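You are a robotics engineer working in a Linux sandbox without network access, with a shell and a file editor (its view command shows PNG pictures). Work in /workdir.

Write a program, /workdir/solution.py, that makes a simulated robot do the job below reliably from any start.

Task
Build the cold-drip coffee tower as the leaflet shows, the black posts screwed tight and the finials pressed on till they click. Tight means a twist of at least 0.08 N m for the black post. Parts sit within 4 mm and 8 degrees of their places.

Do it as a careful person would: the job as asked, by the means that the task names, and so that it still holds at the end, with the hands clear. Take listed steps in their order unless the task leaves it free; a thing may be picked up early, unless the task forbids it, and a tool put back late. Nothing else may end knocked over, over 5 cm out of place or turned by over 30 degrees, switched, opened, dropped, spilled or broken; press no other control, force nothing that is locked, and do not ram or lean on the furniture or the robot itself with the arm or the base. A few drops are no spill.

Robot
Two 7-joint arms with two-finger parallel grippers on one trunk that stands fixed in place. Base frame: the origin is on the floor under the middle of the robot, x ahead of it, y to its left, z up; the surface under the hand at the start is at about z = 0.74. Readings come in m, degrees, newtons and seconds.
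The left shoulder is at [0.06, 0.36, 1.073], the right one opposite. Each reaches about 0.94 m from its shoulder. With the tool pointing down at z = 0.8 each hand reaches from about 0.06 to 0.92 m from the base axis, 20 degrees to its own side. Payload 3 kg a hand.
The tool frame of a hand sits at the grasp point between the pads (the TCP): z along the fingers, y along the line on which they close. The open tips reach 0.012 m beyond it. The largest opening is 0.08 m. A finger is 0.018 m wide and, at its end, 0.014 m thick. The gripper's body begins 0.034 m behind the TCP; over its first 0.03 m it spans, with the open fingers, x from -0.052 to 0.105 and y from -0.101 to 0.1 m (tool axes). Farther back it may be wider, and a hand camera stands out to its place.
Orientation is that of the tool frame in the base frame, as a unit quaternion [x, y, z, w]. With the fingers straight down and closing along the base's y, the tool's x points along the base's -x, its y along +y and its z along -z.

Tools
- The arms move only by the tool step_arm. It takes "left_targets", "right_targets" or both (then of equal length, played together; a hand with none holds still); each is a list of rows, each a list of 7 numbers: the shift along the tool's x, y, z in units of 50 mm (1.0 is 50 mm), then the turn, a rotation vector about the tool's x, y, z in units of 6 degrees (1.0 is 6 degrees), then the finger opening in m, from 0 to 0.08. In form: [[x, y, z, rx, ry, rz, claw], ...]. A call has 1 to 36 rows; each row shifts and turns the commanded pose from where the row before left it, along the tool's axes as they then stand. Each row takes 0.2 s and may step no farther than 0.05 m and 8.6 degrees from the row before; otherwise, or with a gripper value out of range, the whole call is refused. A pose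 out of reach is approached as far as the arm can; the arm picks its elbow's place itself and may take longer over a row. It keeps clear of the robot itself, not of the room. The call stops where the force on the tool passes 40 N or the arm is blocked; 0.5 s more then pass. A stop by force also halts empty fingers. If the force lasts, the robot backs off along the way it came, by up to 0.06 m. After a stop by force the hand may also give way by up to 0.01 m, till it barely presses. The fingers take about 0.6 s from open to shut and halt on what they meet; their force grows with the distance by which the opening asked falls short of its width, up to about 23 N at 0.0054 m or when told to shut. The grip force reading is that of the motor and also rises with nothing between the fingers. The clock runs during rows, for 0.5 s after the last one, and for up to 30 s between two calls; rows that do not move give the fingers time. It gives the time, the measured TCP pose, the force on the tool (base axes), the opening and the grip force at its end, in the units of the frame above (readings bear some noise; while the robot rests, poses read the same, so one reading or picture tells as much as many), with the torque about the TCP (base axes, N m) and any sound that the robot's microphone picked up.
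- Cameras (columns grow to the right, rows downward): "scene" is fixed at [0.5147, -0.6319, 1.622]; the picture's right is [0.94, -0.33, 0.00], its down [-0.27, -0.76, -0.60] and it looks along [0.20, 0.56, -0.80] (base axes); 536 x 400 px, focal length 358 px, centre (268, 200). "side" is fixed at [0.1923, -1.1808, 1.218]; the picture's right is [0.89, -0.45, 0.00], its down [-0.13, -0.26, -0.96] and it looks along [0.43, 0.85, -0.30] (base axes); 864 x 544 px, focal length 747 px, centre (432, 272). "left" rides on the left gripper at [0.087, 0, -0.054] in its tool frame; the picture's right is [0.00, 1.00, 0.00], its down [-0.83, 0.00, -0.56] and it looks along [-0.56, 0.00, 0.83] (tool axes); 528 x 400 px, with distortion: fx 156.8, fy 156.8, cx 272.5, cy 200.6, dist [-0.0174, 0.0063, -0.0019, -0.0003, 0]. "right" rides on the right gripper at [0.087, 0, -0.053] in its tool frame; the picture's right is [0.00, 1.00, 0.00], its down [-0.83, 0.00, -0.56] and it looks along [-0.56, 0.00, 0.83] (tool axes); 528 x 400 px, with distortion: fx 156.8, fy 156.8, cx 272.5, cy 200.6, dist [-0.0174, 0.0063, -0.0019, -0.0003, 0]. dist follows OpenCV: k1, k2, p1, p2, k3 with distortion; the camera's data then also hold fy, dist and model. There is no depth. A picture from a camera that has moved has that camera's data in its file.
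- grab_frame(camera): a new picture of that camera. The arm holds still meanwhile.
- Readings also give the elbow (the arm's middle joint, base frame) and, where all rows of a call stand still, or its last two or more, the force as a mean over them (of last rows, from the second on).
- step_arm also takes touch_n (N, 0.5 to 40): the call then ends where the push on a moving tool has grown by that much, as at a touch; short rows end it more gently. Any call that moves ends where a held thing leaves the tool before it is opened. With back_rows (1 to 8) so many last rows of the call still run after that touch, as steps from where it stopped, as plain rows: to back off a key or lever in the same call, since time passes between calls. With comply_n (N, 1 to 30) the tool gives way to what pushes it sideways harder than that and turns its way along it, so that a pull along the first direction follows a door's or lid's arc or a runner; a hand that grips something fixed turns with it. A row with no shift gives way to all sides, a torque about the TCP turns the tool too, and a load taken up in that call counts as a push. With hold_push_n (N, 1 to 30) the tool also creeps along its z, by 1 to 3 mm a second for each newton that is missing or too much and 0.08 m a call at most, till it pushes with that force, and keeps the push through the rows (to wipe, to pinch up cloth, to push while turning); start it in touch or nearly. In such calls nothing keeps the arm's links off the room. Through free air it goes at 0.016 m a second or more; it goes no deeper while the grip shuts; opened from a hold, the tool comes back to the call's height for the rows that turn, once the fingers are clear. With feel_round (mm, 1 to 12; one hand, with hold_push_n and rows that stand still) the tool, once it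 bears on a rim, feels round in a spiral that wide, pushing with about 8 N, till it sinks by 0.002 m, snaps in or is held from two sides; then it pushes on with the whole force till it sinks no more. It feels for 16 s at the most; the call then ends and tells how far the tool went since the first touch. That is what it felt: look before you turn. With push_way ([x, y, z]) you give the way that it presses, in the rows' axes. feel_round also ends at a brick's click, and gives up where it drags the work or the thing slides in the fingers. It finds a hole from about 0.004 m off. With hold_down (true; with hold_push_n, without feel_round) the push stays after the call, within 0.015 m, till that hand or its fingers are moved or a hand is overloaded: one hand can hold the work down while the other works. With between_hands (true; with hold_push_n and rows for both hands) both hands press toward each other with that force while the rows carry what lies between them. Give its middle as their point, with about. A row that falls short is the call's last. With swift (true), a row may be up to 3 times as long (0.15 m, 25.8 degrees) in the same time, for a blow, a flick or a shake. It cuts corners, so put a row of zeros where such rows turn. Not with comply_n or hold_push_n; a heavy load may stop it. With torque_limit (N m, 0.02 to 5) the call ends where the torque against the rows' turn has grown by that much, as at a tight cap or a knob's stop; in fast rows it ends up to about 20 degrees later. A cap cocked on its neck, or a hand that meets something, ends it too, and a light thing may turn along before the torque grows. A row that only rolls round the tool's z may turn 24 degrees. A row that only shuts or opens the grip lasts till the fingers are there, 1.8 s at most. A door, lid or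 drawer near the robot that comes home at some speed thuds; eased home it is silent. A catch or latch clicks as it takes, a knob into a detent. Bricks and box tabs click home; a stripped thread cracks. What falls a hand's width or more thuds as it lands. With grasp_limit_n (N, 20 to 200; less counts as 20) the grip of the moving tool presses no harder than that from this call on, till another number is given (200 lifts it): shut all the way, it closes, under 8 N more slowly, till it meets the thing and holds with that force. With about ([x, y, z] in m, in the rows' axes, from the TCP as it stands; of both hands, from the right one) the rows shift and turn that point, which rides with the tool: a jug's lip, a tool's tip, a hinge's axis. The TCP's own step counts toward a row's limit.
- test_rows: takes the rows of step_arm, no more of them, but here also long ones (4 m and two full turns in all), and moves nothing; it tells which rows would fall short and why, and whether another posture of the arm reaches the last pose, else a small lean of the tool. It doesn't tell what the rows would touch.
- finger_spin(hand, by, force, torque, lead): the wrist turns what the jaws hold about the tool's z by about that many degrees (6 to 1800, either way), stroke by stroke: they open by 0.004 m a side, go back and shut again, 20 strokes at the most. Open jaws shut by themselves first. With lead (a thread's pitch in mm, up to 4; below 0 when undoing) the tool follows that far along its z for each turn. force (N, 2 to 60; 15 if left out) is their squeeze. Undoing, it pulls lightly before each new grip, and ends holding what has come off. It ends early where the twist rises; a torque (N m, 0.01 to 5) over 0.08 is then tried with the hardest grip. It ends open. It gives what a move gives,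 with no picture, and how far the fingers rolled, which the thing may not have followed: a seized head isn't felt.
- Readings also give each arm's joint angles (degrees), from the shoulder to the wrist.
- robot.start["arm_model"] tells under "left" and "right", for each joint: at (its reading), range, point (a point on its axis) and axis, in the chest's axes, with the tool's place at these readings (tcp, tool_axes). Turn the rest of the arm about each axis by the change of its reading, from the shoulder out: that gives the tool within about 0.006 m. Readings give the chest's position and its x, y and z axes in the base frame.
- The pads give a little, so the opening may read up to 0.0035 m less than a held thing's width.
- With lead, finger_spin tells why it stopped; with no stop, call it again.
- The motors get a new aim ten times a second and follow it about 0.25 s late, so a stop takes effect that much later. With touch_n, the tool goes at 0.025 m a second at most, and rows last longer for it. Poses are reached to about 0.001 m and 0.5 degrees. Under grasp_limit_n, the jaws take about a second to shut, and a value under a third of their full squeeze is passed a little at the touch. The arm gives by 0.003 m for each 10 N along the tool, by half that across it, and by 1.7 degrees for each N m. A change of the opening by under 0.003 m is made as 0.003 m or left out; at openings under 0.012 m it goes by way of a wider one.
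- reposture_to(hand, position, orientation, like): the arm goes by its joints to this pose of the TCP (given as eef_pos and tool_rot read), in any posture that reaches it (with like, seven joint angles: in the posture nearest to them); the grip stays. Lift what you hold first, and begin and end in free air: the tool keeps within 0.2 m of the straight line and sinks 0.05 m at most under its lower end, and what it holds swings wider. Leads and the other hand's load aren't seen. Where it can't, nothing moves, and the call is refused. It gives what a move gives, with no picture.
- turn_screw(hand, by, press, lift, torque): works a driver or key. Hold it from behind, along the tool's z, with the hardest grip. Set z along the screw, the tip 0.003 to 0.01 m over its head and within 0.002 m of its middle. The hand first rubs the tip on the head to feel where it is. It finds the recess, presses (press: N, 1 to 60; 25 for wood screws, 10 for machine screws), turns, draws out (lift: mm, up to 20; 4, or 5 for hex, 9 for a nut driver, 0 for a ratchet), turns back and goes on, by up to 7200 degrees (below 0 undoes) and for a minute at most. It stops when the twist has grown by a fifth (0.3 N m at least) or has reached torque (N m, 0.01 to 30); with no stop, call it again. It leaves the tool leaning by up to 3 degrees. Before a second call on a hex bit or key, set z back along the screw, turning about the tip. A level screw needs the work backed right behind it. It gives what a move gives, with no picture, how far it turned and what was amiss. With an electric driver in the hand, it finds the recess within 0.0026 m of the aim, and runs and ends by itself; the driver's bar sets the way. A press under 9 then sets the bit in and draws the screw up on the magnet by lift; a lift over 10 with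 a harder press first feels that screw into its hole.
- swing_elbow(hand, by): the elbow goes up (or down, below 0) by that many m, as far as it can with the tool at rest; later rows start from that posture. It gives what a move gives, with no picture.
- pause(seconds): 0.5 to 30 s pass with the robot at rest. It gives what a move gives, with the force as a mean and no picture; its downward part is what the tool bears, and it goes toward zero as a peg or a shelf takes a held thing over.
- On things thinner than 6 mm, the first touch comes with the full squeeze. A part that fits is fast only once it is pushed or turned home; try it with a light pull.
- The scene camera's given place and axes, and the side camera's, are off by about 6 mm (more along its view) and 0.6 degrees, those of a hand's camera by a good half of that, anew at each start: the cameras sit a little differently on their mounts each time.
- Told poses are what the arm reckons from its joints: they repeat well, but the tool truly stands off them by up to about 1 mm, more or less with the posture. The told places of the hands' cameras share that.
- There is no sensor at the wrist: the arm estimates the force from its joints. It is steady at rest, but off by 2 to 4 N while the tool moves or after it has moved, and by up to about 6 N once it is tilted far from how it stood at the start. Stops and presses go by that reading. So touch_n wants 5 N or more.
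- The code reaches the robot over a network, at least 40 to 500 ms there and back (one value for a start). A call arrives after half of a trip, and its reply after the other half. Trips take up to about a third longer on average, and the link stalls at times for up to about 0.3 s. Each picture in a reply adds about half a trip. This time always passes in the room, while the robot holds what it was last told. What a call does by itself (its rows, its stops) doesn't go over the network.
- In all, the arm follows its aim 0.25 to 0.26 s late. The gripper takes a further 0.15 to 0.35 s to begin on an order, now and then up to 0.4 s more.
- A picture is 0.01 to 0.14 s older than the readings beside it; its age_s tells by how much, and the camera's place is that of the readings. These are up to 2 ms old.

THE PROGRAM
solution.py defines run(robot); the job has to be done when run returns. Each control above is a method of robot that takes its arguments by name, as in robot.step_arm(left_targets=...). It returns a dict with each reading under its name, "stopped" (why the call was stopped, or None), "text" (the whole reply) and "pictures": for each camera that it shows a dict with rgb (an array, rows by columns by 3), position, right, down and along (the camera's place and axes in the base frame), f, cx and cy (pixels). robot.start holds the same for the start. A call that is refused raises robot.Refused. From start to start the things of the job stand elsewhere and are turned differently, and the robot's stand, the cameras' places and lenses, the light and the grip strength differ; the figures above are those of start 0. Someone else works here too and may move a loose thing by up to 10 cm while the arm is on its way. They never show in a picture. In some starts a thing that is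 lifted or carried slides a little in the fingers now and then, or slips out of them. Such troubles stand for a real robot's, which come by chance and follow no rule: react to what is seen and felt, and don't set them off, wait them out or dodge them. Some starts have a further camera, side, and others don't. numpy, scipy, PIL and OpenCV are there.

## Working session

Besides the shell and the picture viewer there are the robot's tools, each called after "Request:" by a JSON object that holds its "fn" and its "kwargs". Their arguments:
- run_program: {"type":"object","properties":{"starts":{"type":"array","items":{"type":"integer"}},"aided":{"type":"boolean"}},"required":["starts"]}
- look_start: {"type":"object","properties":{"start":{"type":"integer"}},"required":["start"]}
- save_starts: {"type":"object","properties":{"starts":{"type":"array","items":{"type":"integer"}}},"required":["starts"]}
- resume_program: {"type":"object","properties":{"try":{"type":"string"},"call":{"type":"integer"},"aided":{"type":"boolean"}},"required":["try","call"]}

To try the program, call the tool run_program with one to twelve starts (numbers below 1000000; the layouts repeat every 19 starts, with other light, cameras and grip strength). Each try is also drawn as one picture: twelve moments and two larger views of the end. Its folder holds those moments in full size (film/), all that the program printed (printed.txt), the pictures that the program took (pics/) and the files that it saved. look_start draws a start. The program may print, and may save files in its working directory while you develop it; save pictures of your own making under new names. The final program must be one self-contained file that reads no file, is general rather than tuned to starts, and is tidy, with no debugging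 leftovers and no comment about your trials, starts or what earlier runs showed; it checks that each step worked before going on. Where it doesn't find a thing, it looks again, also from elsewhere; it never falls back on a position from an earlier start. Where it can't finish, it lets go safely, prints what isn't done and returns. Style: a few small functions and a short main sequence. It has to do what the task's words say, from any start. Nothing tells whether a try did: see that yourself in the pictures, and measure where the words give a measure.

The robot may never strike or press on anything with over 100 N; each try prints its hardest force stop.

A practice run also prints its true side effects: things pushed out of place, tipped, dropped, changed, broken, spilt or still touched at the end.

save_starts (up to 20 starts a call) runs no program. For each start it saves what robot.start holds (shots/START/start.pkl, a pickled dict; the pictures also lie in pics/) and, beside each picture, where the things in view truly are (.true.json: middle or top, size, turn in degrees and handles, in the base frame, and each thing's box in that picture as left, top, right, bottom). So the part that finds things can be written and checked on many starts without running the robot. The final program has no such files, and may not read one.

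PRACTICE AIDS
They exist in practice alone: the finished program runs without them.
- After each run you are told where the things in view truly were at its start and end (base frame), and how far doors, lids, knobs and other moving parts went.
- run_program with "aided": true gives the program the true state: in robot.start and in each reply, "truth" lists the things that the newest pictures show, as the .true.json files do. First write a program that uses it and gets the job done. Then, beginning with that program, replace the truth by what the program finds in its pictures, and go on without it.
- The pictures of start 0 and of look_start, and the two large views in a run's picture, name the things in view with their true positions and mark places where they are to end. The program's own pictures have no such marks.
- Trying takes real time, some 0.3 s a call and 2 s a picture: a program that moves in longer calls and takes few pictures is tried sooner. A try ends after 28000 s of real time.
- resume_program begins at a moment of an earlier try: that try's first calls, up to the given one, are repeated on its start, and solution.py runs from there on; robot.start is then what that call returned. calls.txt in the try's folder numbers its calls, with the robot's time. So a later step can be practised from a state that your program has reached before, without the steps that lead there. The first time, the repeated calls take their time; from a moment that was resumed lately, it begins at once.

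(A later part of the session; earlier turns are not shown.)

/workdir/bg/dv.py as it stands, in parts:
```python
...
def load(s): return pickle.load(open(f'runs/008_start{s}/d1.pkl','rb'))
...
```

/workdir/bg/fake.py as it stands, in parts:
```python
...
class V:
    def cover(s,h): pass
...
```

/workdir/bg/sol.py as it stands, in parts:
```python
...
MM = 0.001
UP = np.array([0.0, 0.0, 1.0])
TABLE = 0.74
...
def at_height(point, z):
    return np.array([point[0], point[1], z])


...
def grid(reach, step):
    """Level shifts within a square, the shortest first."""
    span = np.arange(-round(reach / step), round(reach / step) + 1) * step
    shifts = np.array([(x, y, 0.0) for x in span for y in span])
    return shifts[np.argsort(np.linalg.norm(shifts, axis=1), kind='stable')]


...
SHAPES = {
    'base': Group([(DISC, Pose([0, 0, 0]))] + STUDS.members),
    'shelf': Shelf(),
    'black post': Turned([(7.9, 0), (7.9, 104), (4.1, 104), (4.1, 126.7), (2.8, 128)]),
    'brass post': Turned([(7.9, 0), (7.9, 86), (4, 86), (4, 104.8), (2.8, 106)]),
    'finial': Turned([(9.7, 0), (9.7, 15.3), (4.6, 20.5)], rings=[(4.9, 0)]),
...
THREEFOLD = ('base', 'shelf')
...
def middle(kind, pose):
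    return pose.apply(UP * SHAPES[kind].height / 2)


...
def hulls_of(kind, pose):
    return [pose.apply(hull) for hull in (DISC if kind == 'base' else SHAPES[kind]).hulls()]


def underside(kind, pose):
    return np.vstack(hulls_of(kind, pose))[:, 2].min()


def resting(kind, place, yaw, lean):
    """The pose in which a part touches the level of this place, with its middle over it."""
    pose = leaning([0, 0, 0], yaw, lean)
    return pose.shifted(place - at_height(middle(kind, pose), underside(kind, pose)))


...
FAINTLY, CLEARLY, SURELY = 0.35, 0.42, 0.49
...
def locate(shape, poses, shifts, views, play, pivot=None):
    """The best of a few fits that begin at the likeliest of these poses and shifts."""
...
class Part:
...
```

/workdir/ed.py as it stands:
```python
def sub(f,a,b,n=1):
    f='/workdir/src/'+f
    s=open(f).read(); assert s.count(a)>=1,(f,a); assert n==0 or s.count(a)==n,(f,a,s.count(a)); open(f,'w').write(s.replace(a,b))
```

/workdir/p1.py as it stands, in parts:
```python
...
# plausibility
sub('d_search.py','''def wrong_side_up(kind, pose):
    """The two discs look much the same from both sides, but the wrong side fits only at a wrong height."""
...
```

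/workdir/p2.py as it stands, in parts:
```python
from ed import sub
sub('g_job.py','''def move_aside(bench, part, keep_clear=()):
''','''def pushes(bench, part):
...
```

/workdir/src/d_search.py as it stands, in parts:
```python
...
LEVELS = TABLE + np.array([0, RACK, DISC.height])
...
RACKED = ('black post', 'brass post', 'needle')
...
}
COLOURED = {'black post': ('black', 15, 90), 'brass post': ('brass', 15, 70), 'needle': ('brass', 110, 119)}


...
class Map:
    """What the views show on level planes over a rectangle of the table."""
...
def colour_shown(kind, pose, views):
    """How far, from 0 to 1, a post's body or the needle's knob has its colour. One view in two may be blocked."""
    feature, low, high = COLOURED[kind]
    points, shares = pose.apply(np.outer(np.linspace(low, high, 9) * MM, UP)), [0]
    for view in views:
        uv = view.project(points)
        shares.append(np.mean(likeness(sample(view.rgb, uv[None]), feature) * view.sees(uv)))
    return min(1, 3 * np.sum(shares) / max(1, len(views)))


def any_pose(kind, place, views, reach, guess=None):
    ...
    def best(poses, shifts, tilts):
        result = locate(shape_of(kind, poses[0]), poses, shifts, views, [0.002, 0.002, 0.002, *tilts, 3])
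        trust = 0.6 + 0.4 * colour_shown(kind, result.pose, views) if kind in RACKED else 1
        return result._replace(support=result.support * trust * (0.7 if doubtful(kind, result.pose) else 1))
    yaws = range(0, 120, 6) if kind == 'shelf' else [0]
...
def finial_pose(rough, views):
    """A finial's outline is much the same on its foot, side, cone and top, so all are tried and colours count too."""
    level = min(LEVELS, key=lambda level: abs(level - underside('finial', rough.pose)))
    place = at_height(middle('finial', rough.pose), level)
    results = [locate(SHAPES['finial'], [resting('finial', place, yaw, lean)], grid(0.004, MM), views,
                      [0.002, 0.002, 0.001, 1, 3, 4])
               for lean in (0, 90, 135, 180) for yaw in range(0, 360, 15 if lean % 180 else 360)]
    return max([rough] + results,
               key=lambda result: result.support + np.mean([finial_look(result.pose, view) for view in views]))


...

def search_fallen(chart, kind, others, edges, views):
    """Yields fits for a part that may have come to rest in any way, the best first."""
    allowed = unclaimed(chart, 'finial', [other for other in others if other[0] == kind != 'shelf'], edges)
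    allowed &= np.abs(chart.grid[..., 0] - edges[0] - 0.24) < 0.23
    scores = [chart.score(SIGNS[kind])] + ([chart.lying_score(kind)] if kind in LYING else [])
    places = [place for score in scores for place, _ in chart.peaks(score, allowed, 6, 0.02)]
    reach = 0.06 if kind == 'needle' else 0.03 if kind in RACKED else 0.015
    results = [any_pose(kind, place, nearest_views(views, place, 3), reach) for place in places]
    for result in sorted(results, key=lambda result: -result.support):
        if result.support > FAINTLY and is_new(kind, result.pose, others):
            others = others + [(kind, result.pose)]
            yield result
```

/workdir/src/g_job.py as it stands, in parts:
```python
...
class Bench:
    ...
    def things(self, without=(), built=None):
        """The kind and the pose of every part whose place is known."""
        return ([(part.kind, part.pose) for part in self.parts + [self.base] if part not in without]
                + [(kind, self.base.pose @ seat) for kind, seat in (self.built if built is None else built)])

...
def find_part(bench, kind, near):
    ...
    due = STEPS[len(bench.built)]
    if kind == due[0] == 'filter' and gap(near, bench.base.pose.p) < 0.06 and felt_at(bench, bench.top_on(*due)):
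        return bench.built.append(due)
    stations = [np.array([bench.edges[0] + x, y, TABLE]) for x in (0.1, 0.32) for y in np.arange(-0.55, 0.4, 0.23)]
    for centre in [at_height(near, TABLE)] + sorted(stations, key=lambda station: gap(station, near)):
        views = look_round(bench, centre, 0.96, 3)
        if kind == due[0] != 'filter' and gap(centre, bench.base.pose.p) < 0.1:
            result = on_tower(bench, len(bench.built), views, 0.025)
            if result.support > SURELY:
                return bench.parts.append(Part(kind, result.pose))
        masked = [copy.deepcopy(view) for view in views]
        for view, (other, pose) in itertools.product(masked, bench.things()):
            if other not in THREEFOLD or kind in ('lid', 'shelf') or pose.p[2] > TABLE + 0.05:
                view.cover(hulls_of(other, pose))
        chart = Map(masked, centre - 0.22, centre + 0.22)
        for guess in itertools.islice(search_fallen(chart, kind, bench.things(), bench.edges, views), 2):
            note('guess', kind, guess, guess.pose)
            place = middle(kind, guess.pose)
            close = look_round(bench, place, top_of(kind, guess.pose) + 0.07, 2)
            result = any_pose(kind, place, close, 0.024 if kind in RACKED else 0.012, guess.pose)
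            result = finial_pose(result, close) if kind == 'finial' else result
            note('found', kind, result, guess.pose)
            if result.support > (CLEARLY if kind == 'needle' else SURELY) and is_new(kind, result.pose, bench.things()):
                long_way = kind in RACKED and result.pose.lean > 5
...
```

```bash
cd /workdir; grep -H "Trying\|Stopped\|leant\|Traceback\|not clear" runs/030*/log.txt | cut -c1-190 | sed 's/runs.030_start//'; tail -45 runs/030_start229/log.txt | cut -c1-220; cat /tmp/fall_needle.log /tmp/fall_post.log | cut -c1-250
```

```text
225/log.txt:Trying again: the finial has slipped in the fingers.
226/log.txt:Trying again: the black post has slipped in the fingers.
226/log.txt:Trying again: the brass post has slipped in the fingers.
228/log.txt:Trying again: the black post has slipped in the fingers.
228/log.txt:Trying again: the shelf is not where it was.
228/log.txt:Trying again: the finial has slipped in the fingers.
228/log.txt:Trying again: the finial has to be looked at anew.
229/log.txt:Trying again: the finial has slipped in the fingers.
229/log.txt:Trying again: the finial has not come between the fingers.
229/log.txt:Trying again: the finial may not be where it seems to be.
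229/log.txt:Trying again: the finial has not come between the fingers.
229/log.txt:Stopped: there is no safe way to fetch the finial. Not done: finial, flask, lid, needle
231/log.txt:Trying again: the flask is not where it was.
700013/log.txt:Trying again: the cup has slipped in the fingers.
700020/log.txt:Trying again: the shelf has slipped in the fingers.
700020/log.txt:Trying again: the brass post has slipped in the fingers.
700022/log.txt:Trying again: the black post has slipped in the fingers.
700022/log.txt:Trying again: the carafe is not where it was.
700022/log.txt:Trying again: the sprinkler has slipped in the fingers.
#319 966s held finial pic 68 sup 0.98 moved [ 0.2 -0.2  0.4] [ 0. -0. -0.] 
#319 966s tower base pic 68 sup 0.65 moved [-0.5  0.4  0. ] [0.  0.  0.2] 
   #321 970s step_arm T {}
#321 970s down finial f [0.  0.6 1.6] open 19.2 height 1.2
#325 975s tower base pic 69 sup 0.66 moved [0.2 0.2 0. ] [ 0.   0.  -0.3] 
#325 975s check finial pic 69 sup 0.77 moved [ 0.3  0.4 -0.1] [ 0.  0. -0.] 
   #329 984s step_arm T {'heard': 'snap'}
#329 984s pressed snap f [-1.6  1.6  2.7] open 0.0 height 1.0
===== #330 985s plan finial cost 76.57 right take [ 857.6 -390.1  756. ] yaw -100 pitch 21 put [ 648.4 -123.2  987. ] yaw 21 pitch 21
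===== #330 985s aside flask cost 0.09 right take [ 842.4 -311.5  834. ] yaw 0 pitch 0 put [ 682.4 -471.5  834. ] yaw -10 pitch 0
#332 990s take flask pic 70 sup 0.64 moved [-0.4 -1.   0. ] [0. 0. 0.] 
#338 1001s held flask pic 71 sup 0.77 moved [ 1.  -0.4 -0.9] [-0.  -0.4 -0. ] 
#340 1006s down flask f [-0.1  0.7  5.9] open 51.7 height -1.0
===== #342 1008s plan finial cost 1.36 right take [ 857.6 -390.1  756. ] yaw 160 pitch 7 put [ 648.4 -123.2  987. ] yaw 21 pitch 7
#344 1014s take finial pic 72 sup 0.77 moved [ 0.1 -0.8  0. ] [0. 0. 0.] 
   #349 1027s step_arm stopped in row 18 (right hand): the held thing left the tool; the commanded pose is now the measured one {'heard': 'thud'}
Trying again: the finial has slipped in the fingers.
#364 1053s guess finial pic 78 sup 0.52 moved [0. 0. 0.] [0. 0. 0.] 
#368 1064s found finial pic 80 sup 0.43 moved [15.8 -1.8 -2. ] [-115.8   20.4  116.7] 
#381 1090s guess finial pic 86 sup 0.59 moved [0. 0. 0.] [0. 0. 0.] 
#385 1102s found finial pic 88 sup 0.38 moved [ 1.4 19.7 19. ] [ 80.3  61.4 -80.3] 
#385 1102s guess finial pic 88 sup 0.49 moved [0. 0. 0.] [0. 0. 0.] 
#391 1120s found finial pic 90 sup 0.45 moved [ -1.2 -22.9 -12.7] [-76.3   0.1   0.3] 
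===== #400 1142s plan finial cost 0.14 right take [ 631.2 -106.   987.4] yaw -49 pitch 0 put [ 648.4 -123.2  987. ] yaw 21 pitch 0
#402 1149s take finial pic 94 sup 0.53 moved [ 5.3 -6.   0. ] [ 0.  0. -0.] 
Trying again: the finial has not come between the fingers.
#415 1169s guess finial pic 97 sup 0.46 moved [0. 0. 0.] [0. 0. 0.] 
#419 1180s found finial pic 99 sup 0.42 moved [-7.9 -2.9  0.2] [ 44.1  81.2 -44.5] 
#419 1180s guess finial pic 99 sup 0.45 moved [0. 0. 0.] [0. 0. 0.] 
#423 1190s found finial pic 101 sup 0.55 moved [-2.2 -5.3 13.1] [16.3  1.  -0.2] 
===== #423 1190s plan finial cost inf None
===== #423 1190s aside finial cost 385.37 right take [ 673.  -128.6  768.2] yaw -56 pitch 49 put [ 669.3 -243.5  756.6] yaw -46 pitch 17
===== #423 1190s push 0.000 finial cost 366.35 right take [ 692.2 -101.7  764.4] yaw -41 pitch 49 put [ 652.9 -180.5  764.4] yaw -41 pitch 49
Trying again: the finial may not be where it seems to be.
===== #429 1214s plan finial cost 0.24 right take [ 632.4 -110.8  992.9] yaw -29 pitch 0 put [ 648.4 -123.2  987. ] yaw 21 pitch 0
#431 1216s take finial pic 105 sup 0.54 moved [-3.1 -2.4  0. ] [ 0.  0. -0.] 
Trying again: the finial has not come between the fingers.
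#444 1237s guess finial pic 108 sup 0.45 moved [0. 0. 0.] [0. 0. 0.] 
#448 1249s found finial pic 110 sup 0.49 moved [-0.1 -7.9 -1.2] [-64.4  -0.3   0.3] 
===== #448 1249s plan finial cost inf None
===== #448 1249s aside finial cost 311.96 right take [ 697.7 -122.9  768.2] yaw -72 pitch 49 put [ 776.1 -239.5  756.6] yaw 88 pitch 17
===== #448 1249s push 0.000 finial cost 383.87 right take [709.3 -89.  764.7] yaw -42 pitch 42 put [ 690.9 -175.   764.7] yaw -42 pitch 42
Stopped: there is no safe way to fetch the finial. Not done: finial, flask, lid, needle
wall 2077 sim 1268 calls 450
peak MB 457
1 aside needle 666.9 p14 r154mm; push 0.000 needle 5.0 p49 r48mm; aside needle 2.0 p7 r306mm {'needle': array([99., 26.,  5.,  1.])}
2 aside needle 131.9 p0 r257mm; push 0.055 needle 2.9 p21 r170mm; aside needle 37.8 p0 r116mm; push 0.033 needle 0.5 p0 r50mm; plan needle 29.2 p51; aside needle 4.8 p21 r113mm {'needle': array([62., 99.,  3., 99.])}
13 plan needle 777.0 p51; aside needle 8.2 p35 l183mm {'needle': array([99., 60.,  2., 28.])}
14 aside needle 0.5 p7 r60mm {'needle': array([99., 99., 29.,  0.])}
18 needle 86 aside needle 519.7 p49 l165mm; push 0.055 needle 21.5 p28 r110mm; aside needle 519.7 p49 l165mm; push 0.055 needle 21.5 p28 r110mm STUCK take 516.9
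29 aside needle 711.1 p0 r313mm; push 0.000 needle 0.8 p0 r68mm; aside needle 3.0 p14 r359mm {'needle': array([ 18.,  99., -60.,  36.])}
33 aside needle 12.7 p14 r72mm {'needle': array([99.,  6., 12.,  3.])}
41 aside needle 0.5 p0 r213mm {'needle': array([88., 99., 17., -2.])}
45 aside needle 0.4 p0 l26mm {'needle': array([36., 99., 18.,  0.])}
50 aside needle 0.4 p0 r239mm {'needle': array([99., 98., 18., -1.])}
51 aside needle 0.5 p0 r84mm {'needle': array([99., 99., 18., -3.])}
55 needle 86 plan needle 313.9 p37; aside needle 314.7 p49 r53mm; push 0.048 needle 21.3 p28 r80mm; plan needle 313.9 p37; aside needle 314.7 p49 r53mm; push 0.048 needle 21.3 p28 r80mm STUCK take 313.9
56 plan needle 289.8 p51; aside needle 10.8 p14 r297mm {'needle': array([ 4., 41.,  1., 72.])}
61 needle 86 aside needle 479.4 p21 r205mm; push 0.000 needle 21.3 p49 r48mm; aside needle 479.4 p21 r205mm; push 0.000 needle 21.3 p49 r48mm STUCK take 461.3
63 needle 86 aside needle inf; push 0.055 needle 23.4 p28 r110mm; aside needle inf; push 0.055 needle 23.4 p28 r110mm STUCK take inf
66 aside needle 0.4 p0 r197mm {'needle': array([99., 99., 27., -1.])}
69 plan needle 678.9 p51; aside needle 1.4 p28 l220mm {'needle': array([83., 99., 15.,  4.])}
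72 needle 86 aside needle 526.5 p7 r125mm; push 0.000 needle 16.2 p28 r48mm; aside needle 526.5 p7 r125mm; push 0.000 needle 16.2 p28 r48mm STUCK take 57.2
5 of 76
111 aside brass post 0.1 p0 l251mm; aside brass post 0.1 p0 l424mm; aside black post 0.8 p0 l58mm; aside black post 1.6 p48 l56mm {'black post': array([99., 99., 38.,  0.])}
118 aside black post 1.3 p14 r98mm; aside black post 1.7 p48 l36mm {'black post': array([21., 99., 26., -3.])}
125 aside black post 12.1 p28 l278mm; aside black post 2.0 p48 l336mm {'black post': array([92., 41.,  5.,  1.])}
141 black post 90 aside shelf inf; aside black post 32.9 p0 l215mm; push 0.045 black post 35.4 p0 l140mm; aside shelf inf; aside black post 32.9 p0 l215mm; push 0.045 black post 35.4 p0 l140mm STUCK take 32.7
156 aside brass post 372.0 p0 l135mm; push 0.053 brass post 8.7 p21 l80mm; aside brass post 1.3 p7 l81mm; aside brass post 1.6 p48 l65mm {'brass post': array([99., 21.,  2., -1.])}
158 black post 90 aside black post 189.7 p7 l189mm; push 0.000 black post 0.5 p0 r48mm; aside black post 6.2 p35 r124mm; aside black post 32.0 p48 l179mm; push 0.045 black post 17.1 p42 r50mm; aside black post 32.0 p48 l179mm; push 0.045 black post 1
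161 aside brass post 3.5 p48 l75mm {'brass post': array([99., 99.,  9., -1.])}
163 black post 90 aside black post 59.5 p42 r250mm; push 0.045 black post 30.7 p42 r50mm; aside black post 59.5 p42 r250mm; push 0.045 black post 30.7 p42 r50mm STUCK take 28.9
172 aside black post 6.9 p14 r207mm; aside black post 1.6 p48 l132mm {'black post': array([ 7., 99., 12.,  3.])}
3 of 76
```

```bash
cd /workdir; cat t30.py | head -30; python - <<'E'
import pickle,cv2,numpy as np
from PIL import Image
R=pickle.load(open('runs/030_start229/rec.pkl','rb'))
np.set_printoptions(precision=3,suppress=True,linewidth=200)
ims=[]
for k in (73,74,75,76,77,78,81,82,83,84,85,86):
    p=R['pics'][k]; im=cv2.imdecode(p['rgb'],1)[:330]; im=(255*(im/255)**.8).astype(np.uint8); cv2.putText(im,'%d %s'%(k,np.round(p['tool'][0],2)),(5,15),0,.5,(255,255,0),1); ims.append(im)
Image.fromarray(np.vstack([np.hstack(ims[i:i+3]) for i in (0,3,6,9)])).save('pics/a.png')
for n,c,name,l,r in R['arms']:
    if 346<=n<=352: print(n,round(c),r[:3],r[23])
E
```

```text
from dv import *
import sys
# show fits: args run:pic[:tag[:which]] ...
ims=[]; C={}
for a in sys.argv[1:]:
    r,n,*t=a.split(':'); R=C.setdefault(r,Rec(r.replace('_','_start'))); im=R.show(int(n),t[0] if t else None,int(t[1]) if len(t)>1 else 4,size=320); cv2.putText(im,r,(4,310),0,.5,(255,255,0),1); ims.append(im)
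sheet(ims,'a',min(5,len(ims)))
346 1019 [ 0.858 -0.39   0.756] 0.0364
347 1020 [ 0.858 -0.391  0.756] 0.0189
348 1023 [ 0.858 -0.39   0.786] 0.0189
349 1027 [ 0.736 -0.244  0.943] 0.0
350 1028 [ 0.736 -0.244  0.943] 0.0
351 1030 [ 0.736 -0.244  0.943] 0.0309
352 1031 [ 0.736 -0.244  0.983] 0.0309
```

View /workdir/pics/a.png

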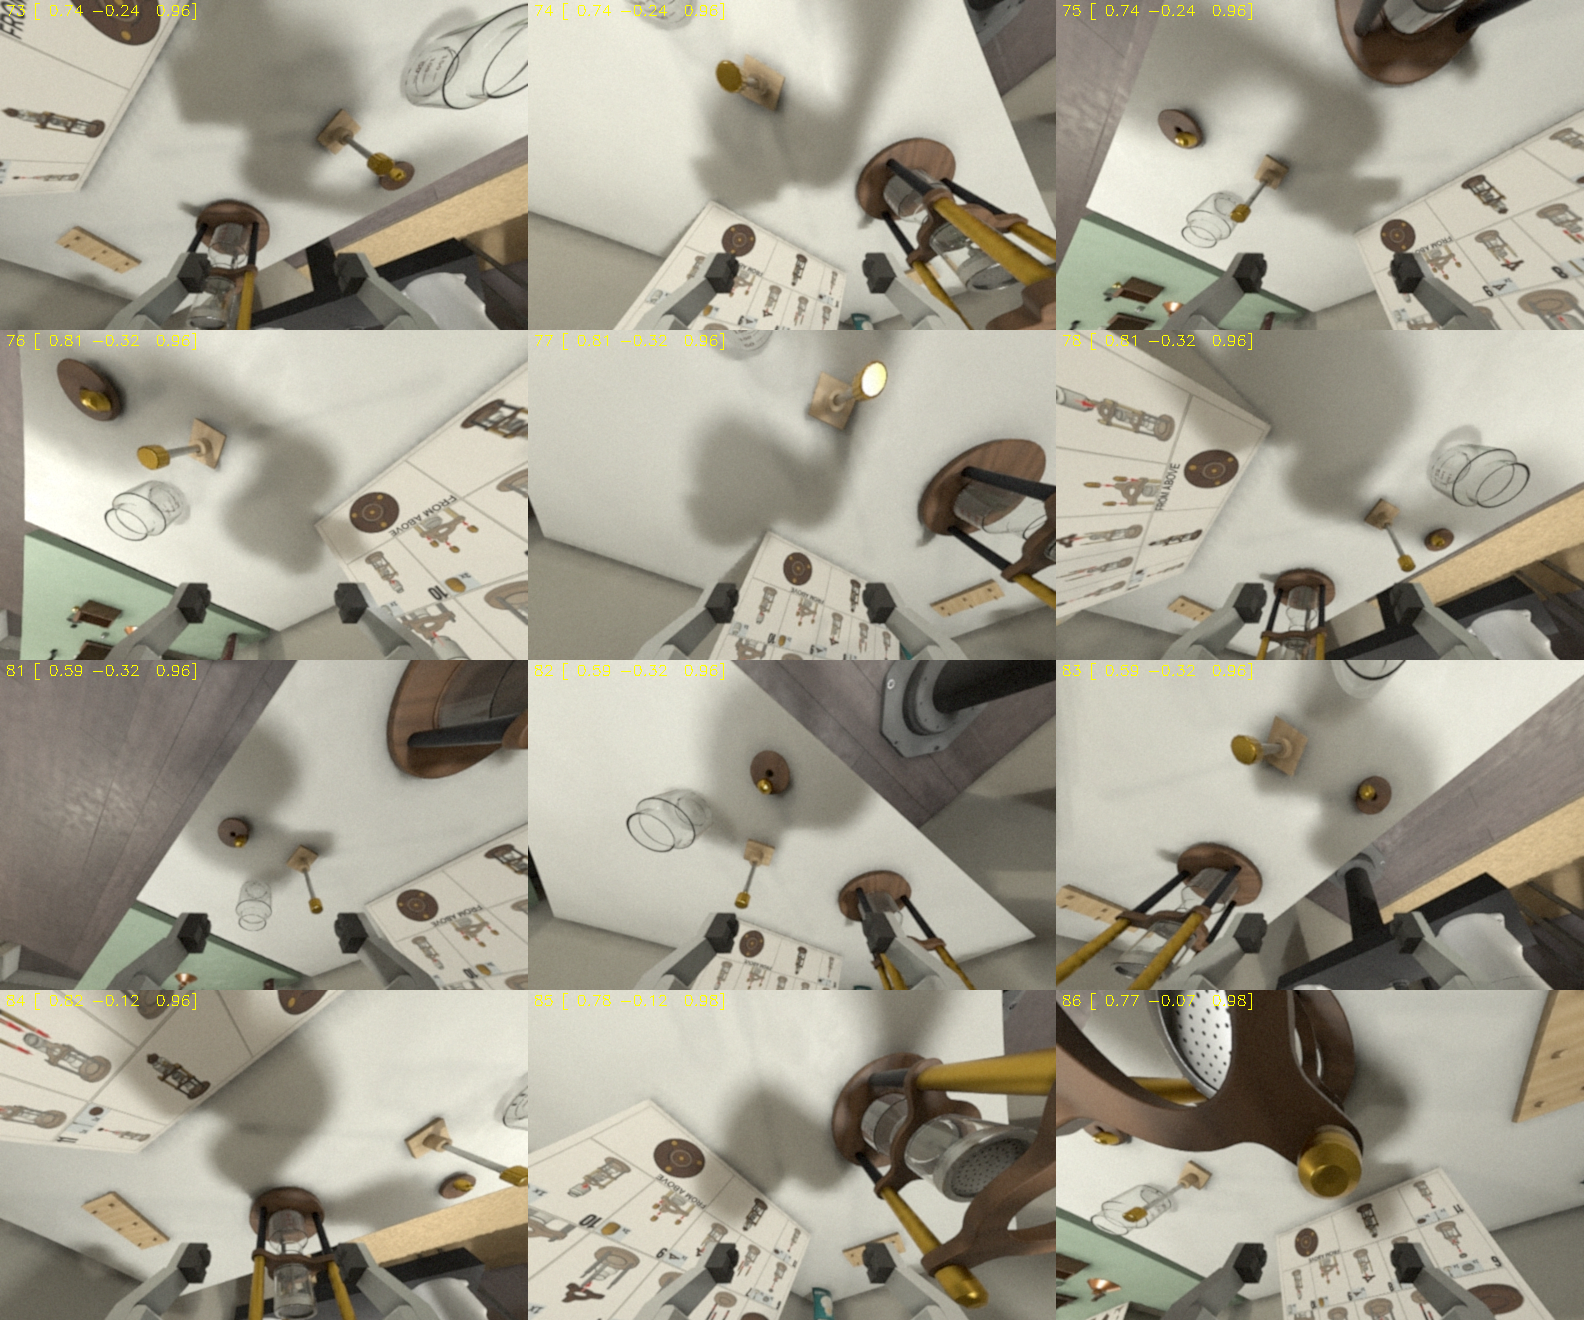

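```bash
cd /workdir; python - <<'E'
from ed import sub
sub('d_search.py',"""COLOURED = {'black post': ('black', 15, 90), 'brass post': ('brass', 15, 70), 'needle': ('brass', 110, 119)}
""","""# The colour of a part, and between which heights along its axis it shows.
COLOURED = {'black post': ('black', 15, 90), 'brass post': ('brass', 15, 70), 'needle': ('brass', 110, 119),
            'finial': ('brass', 6, 15)}
""")
sub('d_search.py',"""    \"\"\"How far, from 0 to 1, a post's body or the needle's knob has its colour. One view in two may be blocked.\"\"\"
    feature, low, high = COLOURED[kind]
""","""    \"\"\"The share of the views in which a part at this pose has its colour, if it has one to tell it by.\"\"\"
    if kind not in COLOURED:
        return 1
    feature, low, high = COLOURED[kind]
""")
sub('d_search.py',"""    return min(1, 3 * np.sum(shares) / max(1, len(views)))
""","""    return sum(shares) / max(1, len(views))
""")
sub('d_search.py',"""np.linspace(low, high, 9) * MM, UP)), [0]""","""np.linspace(low, high, 9) * MM, UP)), []""")
sub('d_search.py',"""        trust = 0.6 + 0.4 * colour_shown(kind, result.pose, views) if kind in RACKED else 1
""","""        trust = min(1, 0.6 + 1.2 * colour_shown(kind, result.pose, views))
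""")
sub('d_search.py',"""    level = min(LEVELS, key=lambda level: abs(level - underside('finial', rough.pose)))
    place = at_height(middle('finial', rough.pose), level)
    results = [locate(SHAPES['finial'], [resting('finial', place, yaw, lean)], grid(0.004, MM), views,
                      [0.002, 0.002, 0.001, 1, 3, 4])
               for lean in (0, 90, 135, 180) for yaw in range(0, 360, 15 if lean % 180 else 360)]
""","""    low, centre = underside('finial', rough.pose), middle('finial', rough.pose)
    levels = [level for level in [*LEVELS, TABLE + SHAPES['lid'].height] if abs(level - low) < 0.0061]
    results = [locate(SHAPES['finial'], [resting('finial', at_height(centre, level), yaw, lean)], grid(0.004, MM),
                      views, [0.002, 0.002, 0.001, 1, 3, 4])
               for level in levels for lean in (0, 90, 135, 180) for yaw in range(0, 360, 15 if lean % 180 else 360)]
""")
sub('g_job.py',"""            if result.support > SURELY:
                return bench.parts.append(Part(kind, result.pose))
        masked = [copy.deepcopy(view) for view in views]
        for view, (other, pose) in itertools.product(masked, bench.things()):
            if other not in THREEFOLD or kind in ('lid', 'shelf') or pose.p[2] > TABLE + 0.05:
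                view.cover(hulls_of(other, pose))
        chart = Map(masked, centre - 0.22, centre + 0.22)
""","""            if result.support > SURELY and colour_shown(kind, result.pose, views) > 0.4:
                return bench.parts.append(Part(kind, result.pose))
        chart = Map([without_lookalikes(view, kind, bench.things()) for view in views], centre - 0.22, centre + 0.22)
""")
sub('d_search.py',"""def search_fallen(""","""def without_lookalikes(view, kind, others):
    \"\"\"The view with those parts masked that might be taken for this kind; the rest may bear or hold it.\"\"\"
    view = copy.deepcopy(view)
    for other, pose in others:
        alike = other in COLOURED if kind in COLOURED else other not in THREEFOLD or kind in ('lid', 'shelf')
        if alike or pose.p[2] > TABLE + 0.05:
            view.cover(hulls_of(other, pose))
    return view


def search_fallen(""")
E
sh build.sh; sed -n 1,60p dv.py
```

```text
from sol import *
from mont import mont
import pickle,time
np.set_printoptions(precision=2,suppress=True,linewidth=170)
STARTS=(19,20,21,22,23,24,25,29,30,32)
NAME={'tower base':'base','three-armed shelf':'shelf','brass finial':'finial','ceramic filter':'filter','sprinkler plate':'sprinkler','flask lid':'lid','drip needle':'needle','small carafe':'carafe','grounds cup':'cup','water flask':'flask','black post':'black post','brass post':'brass post'}
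def load(s): return pickle.load(open(f'runs/008_start{s}/d1.pkl','rb'))
def tpose(t):
    p=np.array([*t['centre'][:2],t['foot_top_z'][0]]); k=NAME[t['name']]
    if k=='shelf': p-=0.016*heading(t['yaw']+90)
    return upright(p,t['yaw']+90)
def view(c,fix=None):
    return View(c,told_camera(c)@(fix or Pose([0,0,0])),Pose(*c['tool']),c['open'])
def overlay(v,items,half=None,z=5,gain=1.0,cam=None,size=400):
    cam=cam or v.camera
    uvs=[]
    for shape,pose in items:
        o=shape.outline(pose.inverse().apply(cam.p)); uvs.append(v.project(pose.apply(o.points),cam))
    uv=np.vstack(uvs); c=(uv.min(0)+uv.max(0))/2; half=half or np.ptp(uv,axis=0).max()/2+8
    z=size/2/half
    M=np.array([[z,0,size/2-z*c[0]],[0,z,size/2-z*c[1]]])
    im=cv2.warpAffine(np.clip(np.clip(v.rgb[...,::-1],0,9)**0.8*200*gain,0,255).astype(np.uint8),M,(size,size),flags=cv2.INTER_CUBIC)
    for (u,w),s in zip(uv,v.sees(uv)): cv2.circle(im,(int(round((u*z+M[0,2])*8)),int(round((w*z+M[1,2])*8))),8,(0,255,0) if s else (0,0,255),-1,cv2.LINE_AA,3)
    return im
CAMPLAY=np.array([3*MM,3*MM,4*MM,.5,.5,.5])
def calib(p,T,side):
    vs=[view(c) for k,c in p.items() if k[:2]=='c'+side]
    t=[t for t in T if t['name']=='tower base'][0] if side=='R' else sorted([t for t in T if t['name']=='three-armed shelf'],key=lambda t:t['centre'][0])[0]
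    f=fit(SHAPES[NAME[t['name']]],tpose(t),vs,[5*MM,5*MM,.3*MM,0,0,3],(8,6,4,3,2,2,2),CAMPLAY)
    return f,tpose(t),vs,SHAPES[NAME[t['name']]]
class Rec:
    def __init__(s,run):
        import glob
        s.R=pickle.load(open(glob.glob(f'runs/{run}*/rec.pkl')[-1],'rb')); s.pics=s.R['pics']
        s.fits=[(f[0],f[1],f[2],Pose(*f[3]),Pose(*f[4]),f[5]) for f in s.R['fits'] if len(f)==6]
    def pic(s,n): return dict(s.pics[n],rgb=cv2.imdecode(s.pics[n]['rgb'],1))
    def view(s,n,mount=None):
        c=s.pic(n); return View(c,told_camera(c)@mount if mount else Pose(*c['camera']) if 'camera' in c else told_camera(c)@Pose(*c['mount']),Pose(*c['tool']),c['open'])
    def show(s,n,tag=None,which=4,**kw):
        f=[f for f in s.fits if f[0]==n and tag in(None,f[1])][0]
        im=overlay(s.view(n),[(shape_of(f[2],f[which]),f[which])],**kw)
        cv2.putText(im,'%d %s %.2f'%(n,f[1],f[5]),(4,16),0,.55,(255,255,0),2); return im
def sheet(ims,name,cols=5):
    ims=list(ims); ims+=[ims[0]*0]*(-len(ims)%cols)
    cv2.imwrite(f'pics/{name}.png',np.vstack([np.hstack(ims[i:i+cols]) for i in range(0,len(ims),cols)]))
```

View /workdir/pics/fall_needle.png

```text
The path /workdir/pics/fall_needle.png does not exist. Please provide a valid path.
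```

```bash
cd /workdir; ls; wc -l src/*.py; cat build.sh; cat final.py
```

```text
bg
build.sh
cand
clean_v8.py
dv.py
e1.py
e2.py
e3.py
ed.py
f1.txt
f2.txt
fake.py
fc.pkl
final.py
finials.pkl
fx.pkl
lastn.py
lastpics.py
lastpics2.py
lib0.py
mkres.py
mon.sh
mon.txt
mont.py
mos.py
o0.txt
o1.txt
p1.py
p2.py
pics
plot.py
rect.py
replay.py
runs
shots
sm.py
sol.py
solution.py
src
src_v1
src_v2
src_v3
src_v4
src_v5
src_v6
src_v7
src_v8
src_v8b
start0
states
states.py
t1.py
t10.py
t11.py
t12.py
t13.py
t14.py
t15.py
t16.py
t17.py
t18.py
t19.py
t2.py
t20.py
t21.py
t22.py
t23.py
t24.py
t25.py
t26.py
t27.py
t28.py
t29.pkl
t29.py
t3.py
t30.py
t31.py
t32.py
t33.py
t4.py
t40.py
t41.py
t42.py
t43.py
t44.py
t45.py
t46.py
t47.py
t48.py
t49.py
t5.py
t50.py
t51.py
t52.py
t53.py
t54.py
t55.py
t56.py
t57.py
t58.py
t59.py
t6.py
t60.py
t61.py
t62.py
t63.py
t64.py
t65.py
t66.py
t67.py
t68.py
t7.py
t70.py
t71.py
t72.py
t73.py
t74.py
t75.py
t76.py
t77.py
t8.py
t80.py
t81.py
t82.py
t83.py
t84.py
t85.py
t86.py
t87.py
t88.py
t9.py
truth.py
   106 src/a_head.py
   232 src/b_shapes.py
   198 src/c_vision.py
   284 src/d_search.py
   191 src/e_hand.py
   230 src/f_plan.py
   868 src/g_job.py
    37 src/xexp1.py
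    45 src/xexp2.py
    18 src/xexp3.py
    28 src/xexp4.py
    32 src/xexp5.py
    17 src/xexp6.py
    70 src/zdev.py
  2356 total
cd /workdir; cat src/[a-z]_*.py > sol.py; cat sol.py src/zdev.py > solution.py; python -m pyflakes sol.py 2>/dev/null | grep -v "'note'"; python -c "import solution"
# writes solution.py = sol.py without the logging hooks
import re,ast
lines=[l for l in open('sol.py').read().split('\n') if not re.match(r'\s*note\(.*\)\s*$',l)]
s='\n'.join(lines); assert 'note(' not in s; ast.parse(s); open('solution.py','w').write(s)
print(len(lines),'lines, longest',max(map(len,lines)))
t=ast.parse(s)
names=[n.id for n in ast.walk(t) if isinstance(n,ast.Name) and isinstance(n.ctx,ast.Load)]+[n.attr for n in ast.walk(t) if isinstance(n,ast.Attribute) and isinstance(n.ctx,ast.Load)]
for n in ast.walk(t):
    if isinstance(n,(ast.FunctionDef,ast.ClassDef)) and n.name not in names and not n.name.startswith('__'): print('unused',n.name)
    if isinstance(n,(ast.Import,ast.ImportFrom)):
        for a in n.names:
            if (a.asname or a.name) not in names: print('unused import',a.name)
    if isinstance(n,ast.Attribute) and isinstance(n.ctx,ast.Store) and n.attr not in names: print('unused attr',n.attr)
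    if isinstance(n,ast.FunctionDef):
        ld={m.id for m in ast.walk(n) if isinstance(m,ast.Name) and isinstance(m.ctx,ast.Load)}
        for m in ast.walk(n):
            v=m.id if isinstance(m,ast.Name) and isinstance(m.ctx,ast.Store) else m.arg if isinstance(m,ast.arg) else None
            if v and v not in ld and v not in('_','self'): print('unused local',n.name,v)
for n in t.body:
    if isinstance(n,ast.Assign):
        for m in ast.walk(n.targets[0]):
            if isinstance(m,ast.Name) and m.id not in names: print('unused global',m.id)
print(sorted([(n.end_lineno-n.lineno+1,n.name) for n in ast.walk(t) if isinstance(n,ast.FunctionDef)])[-10:])
```

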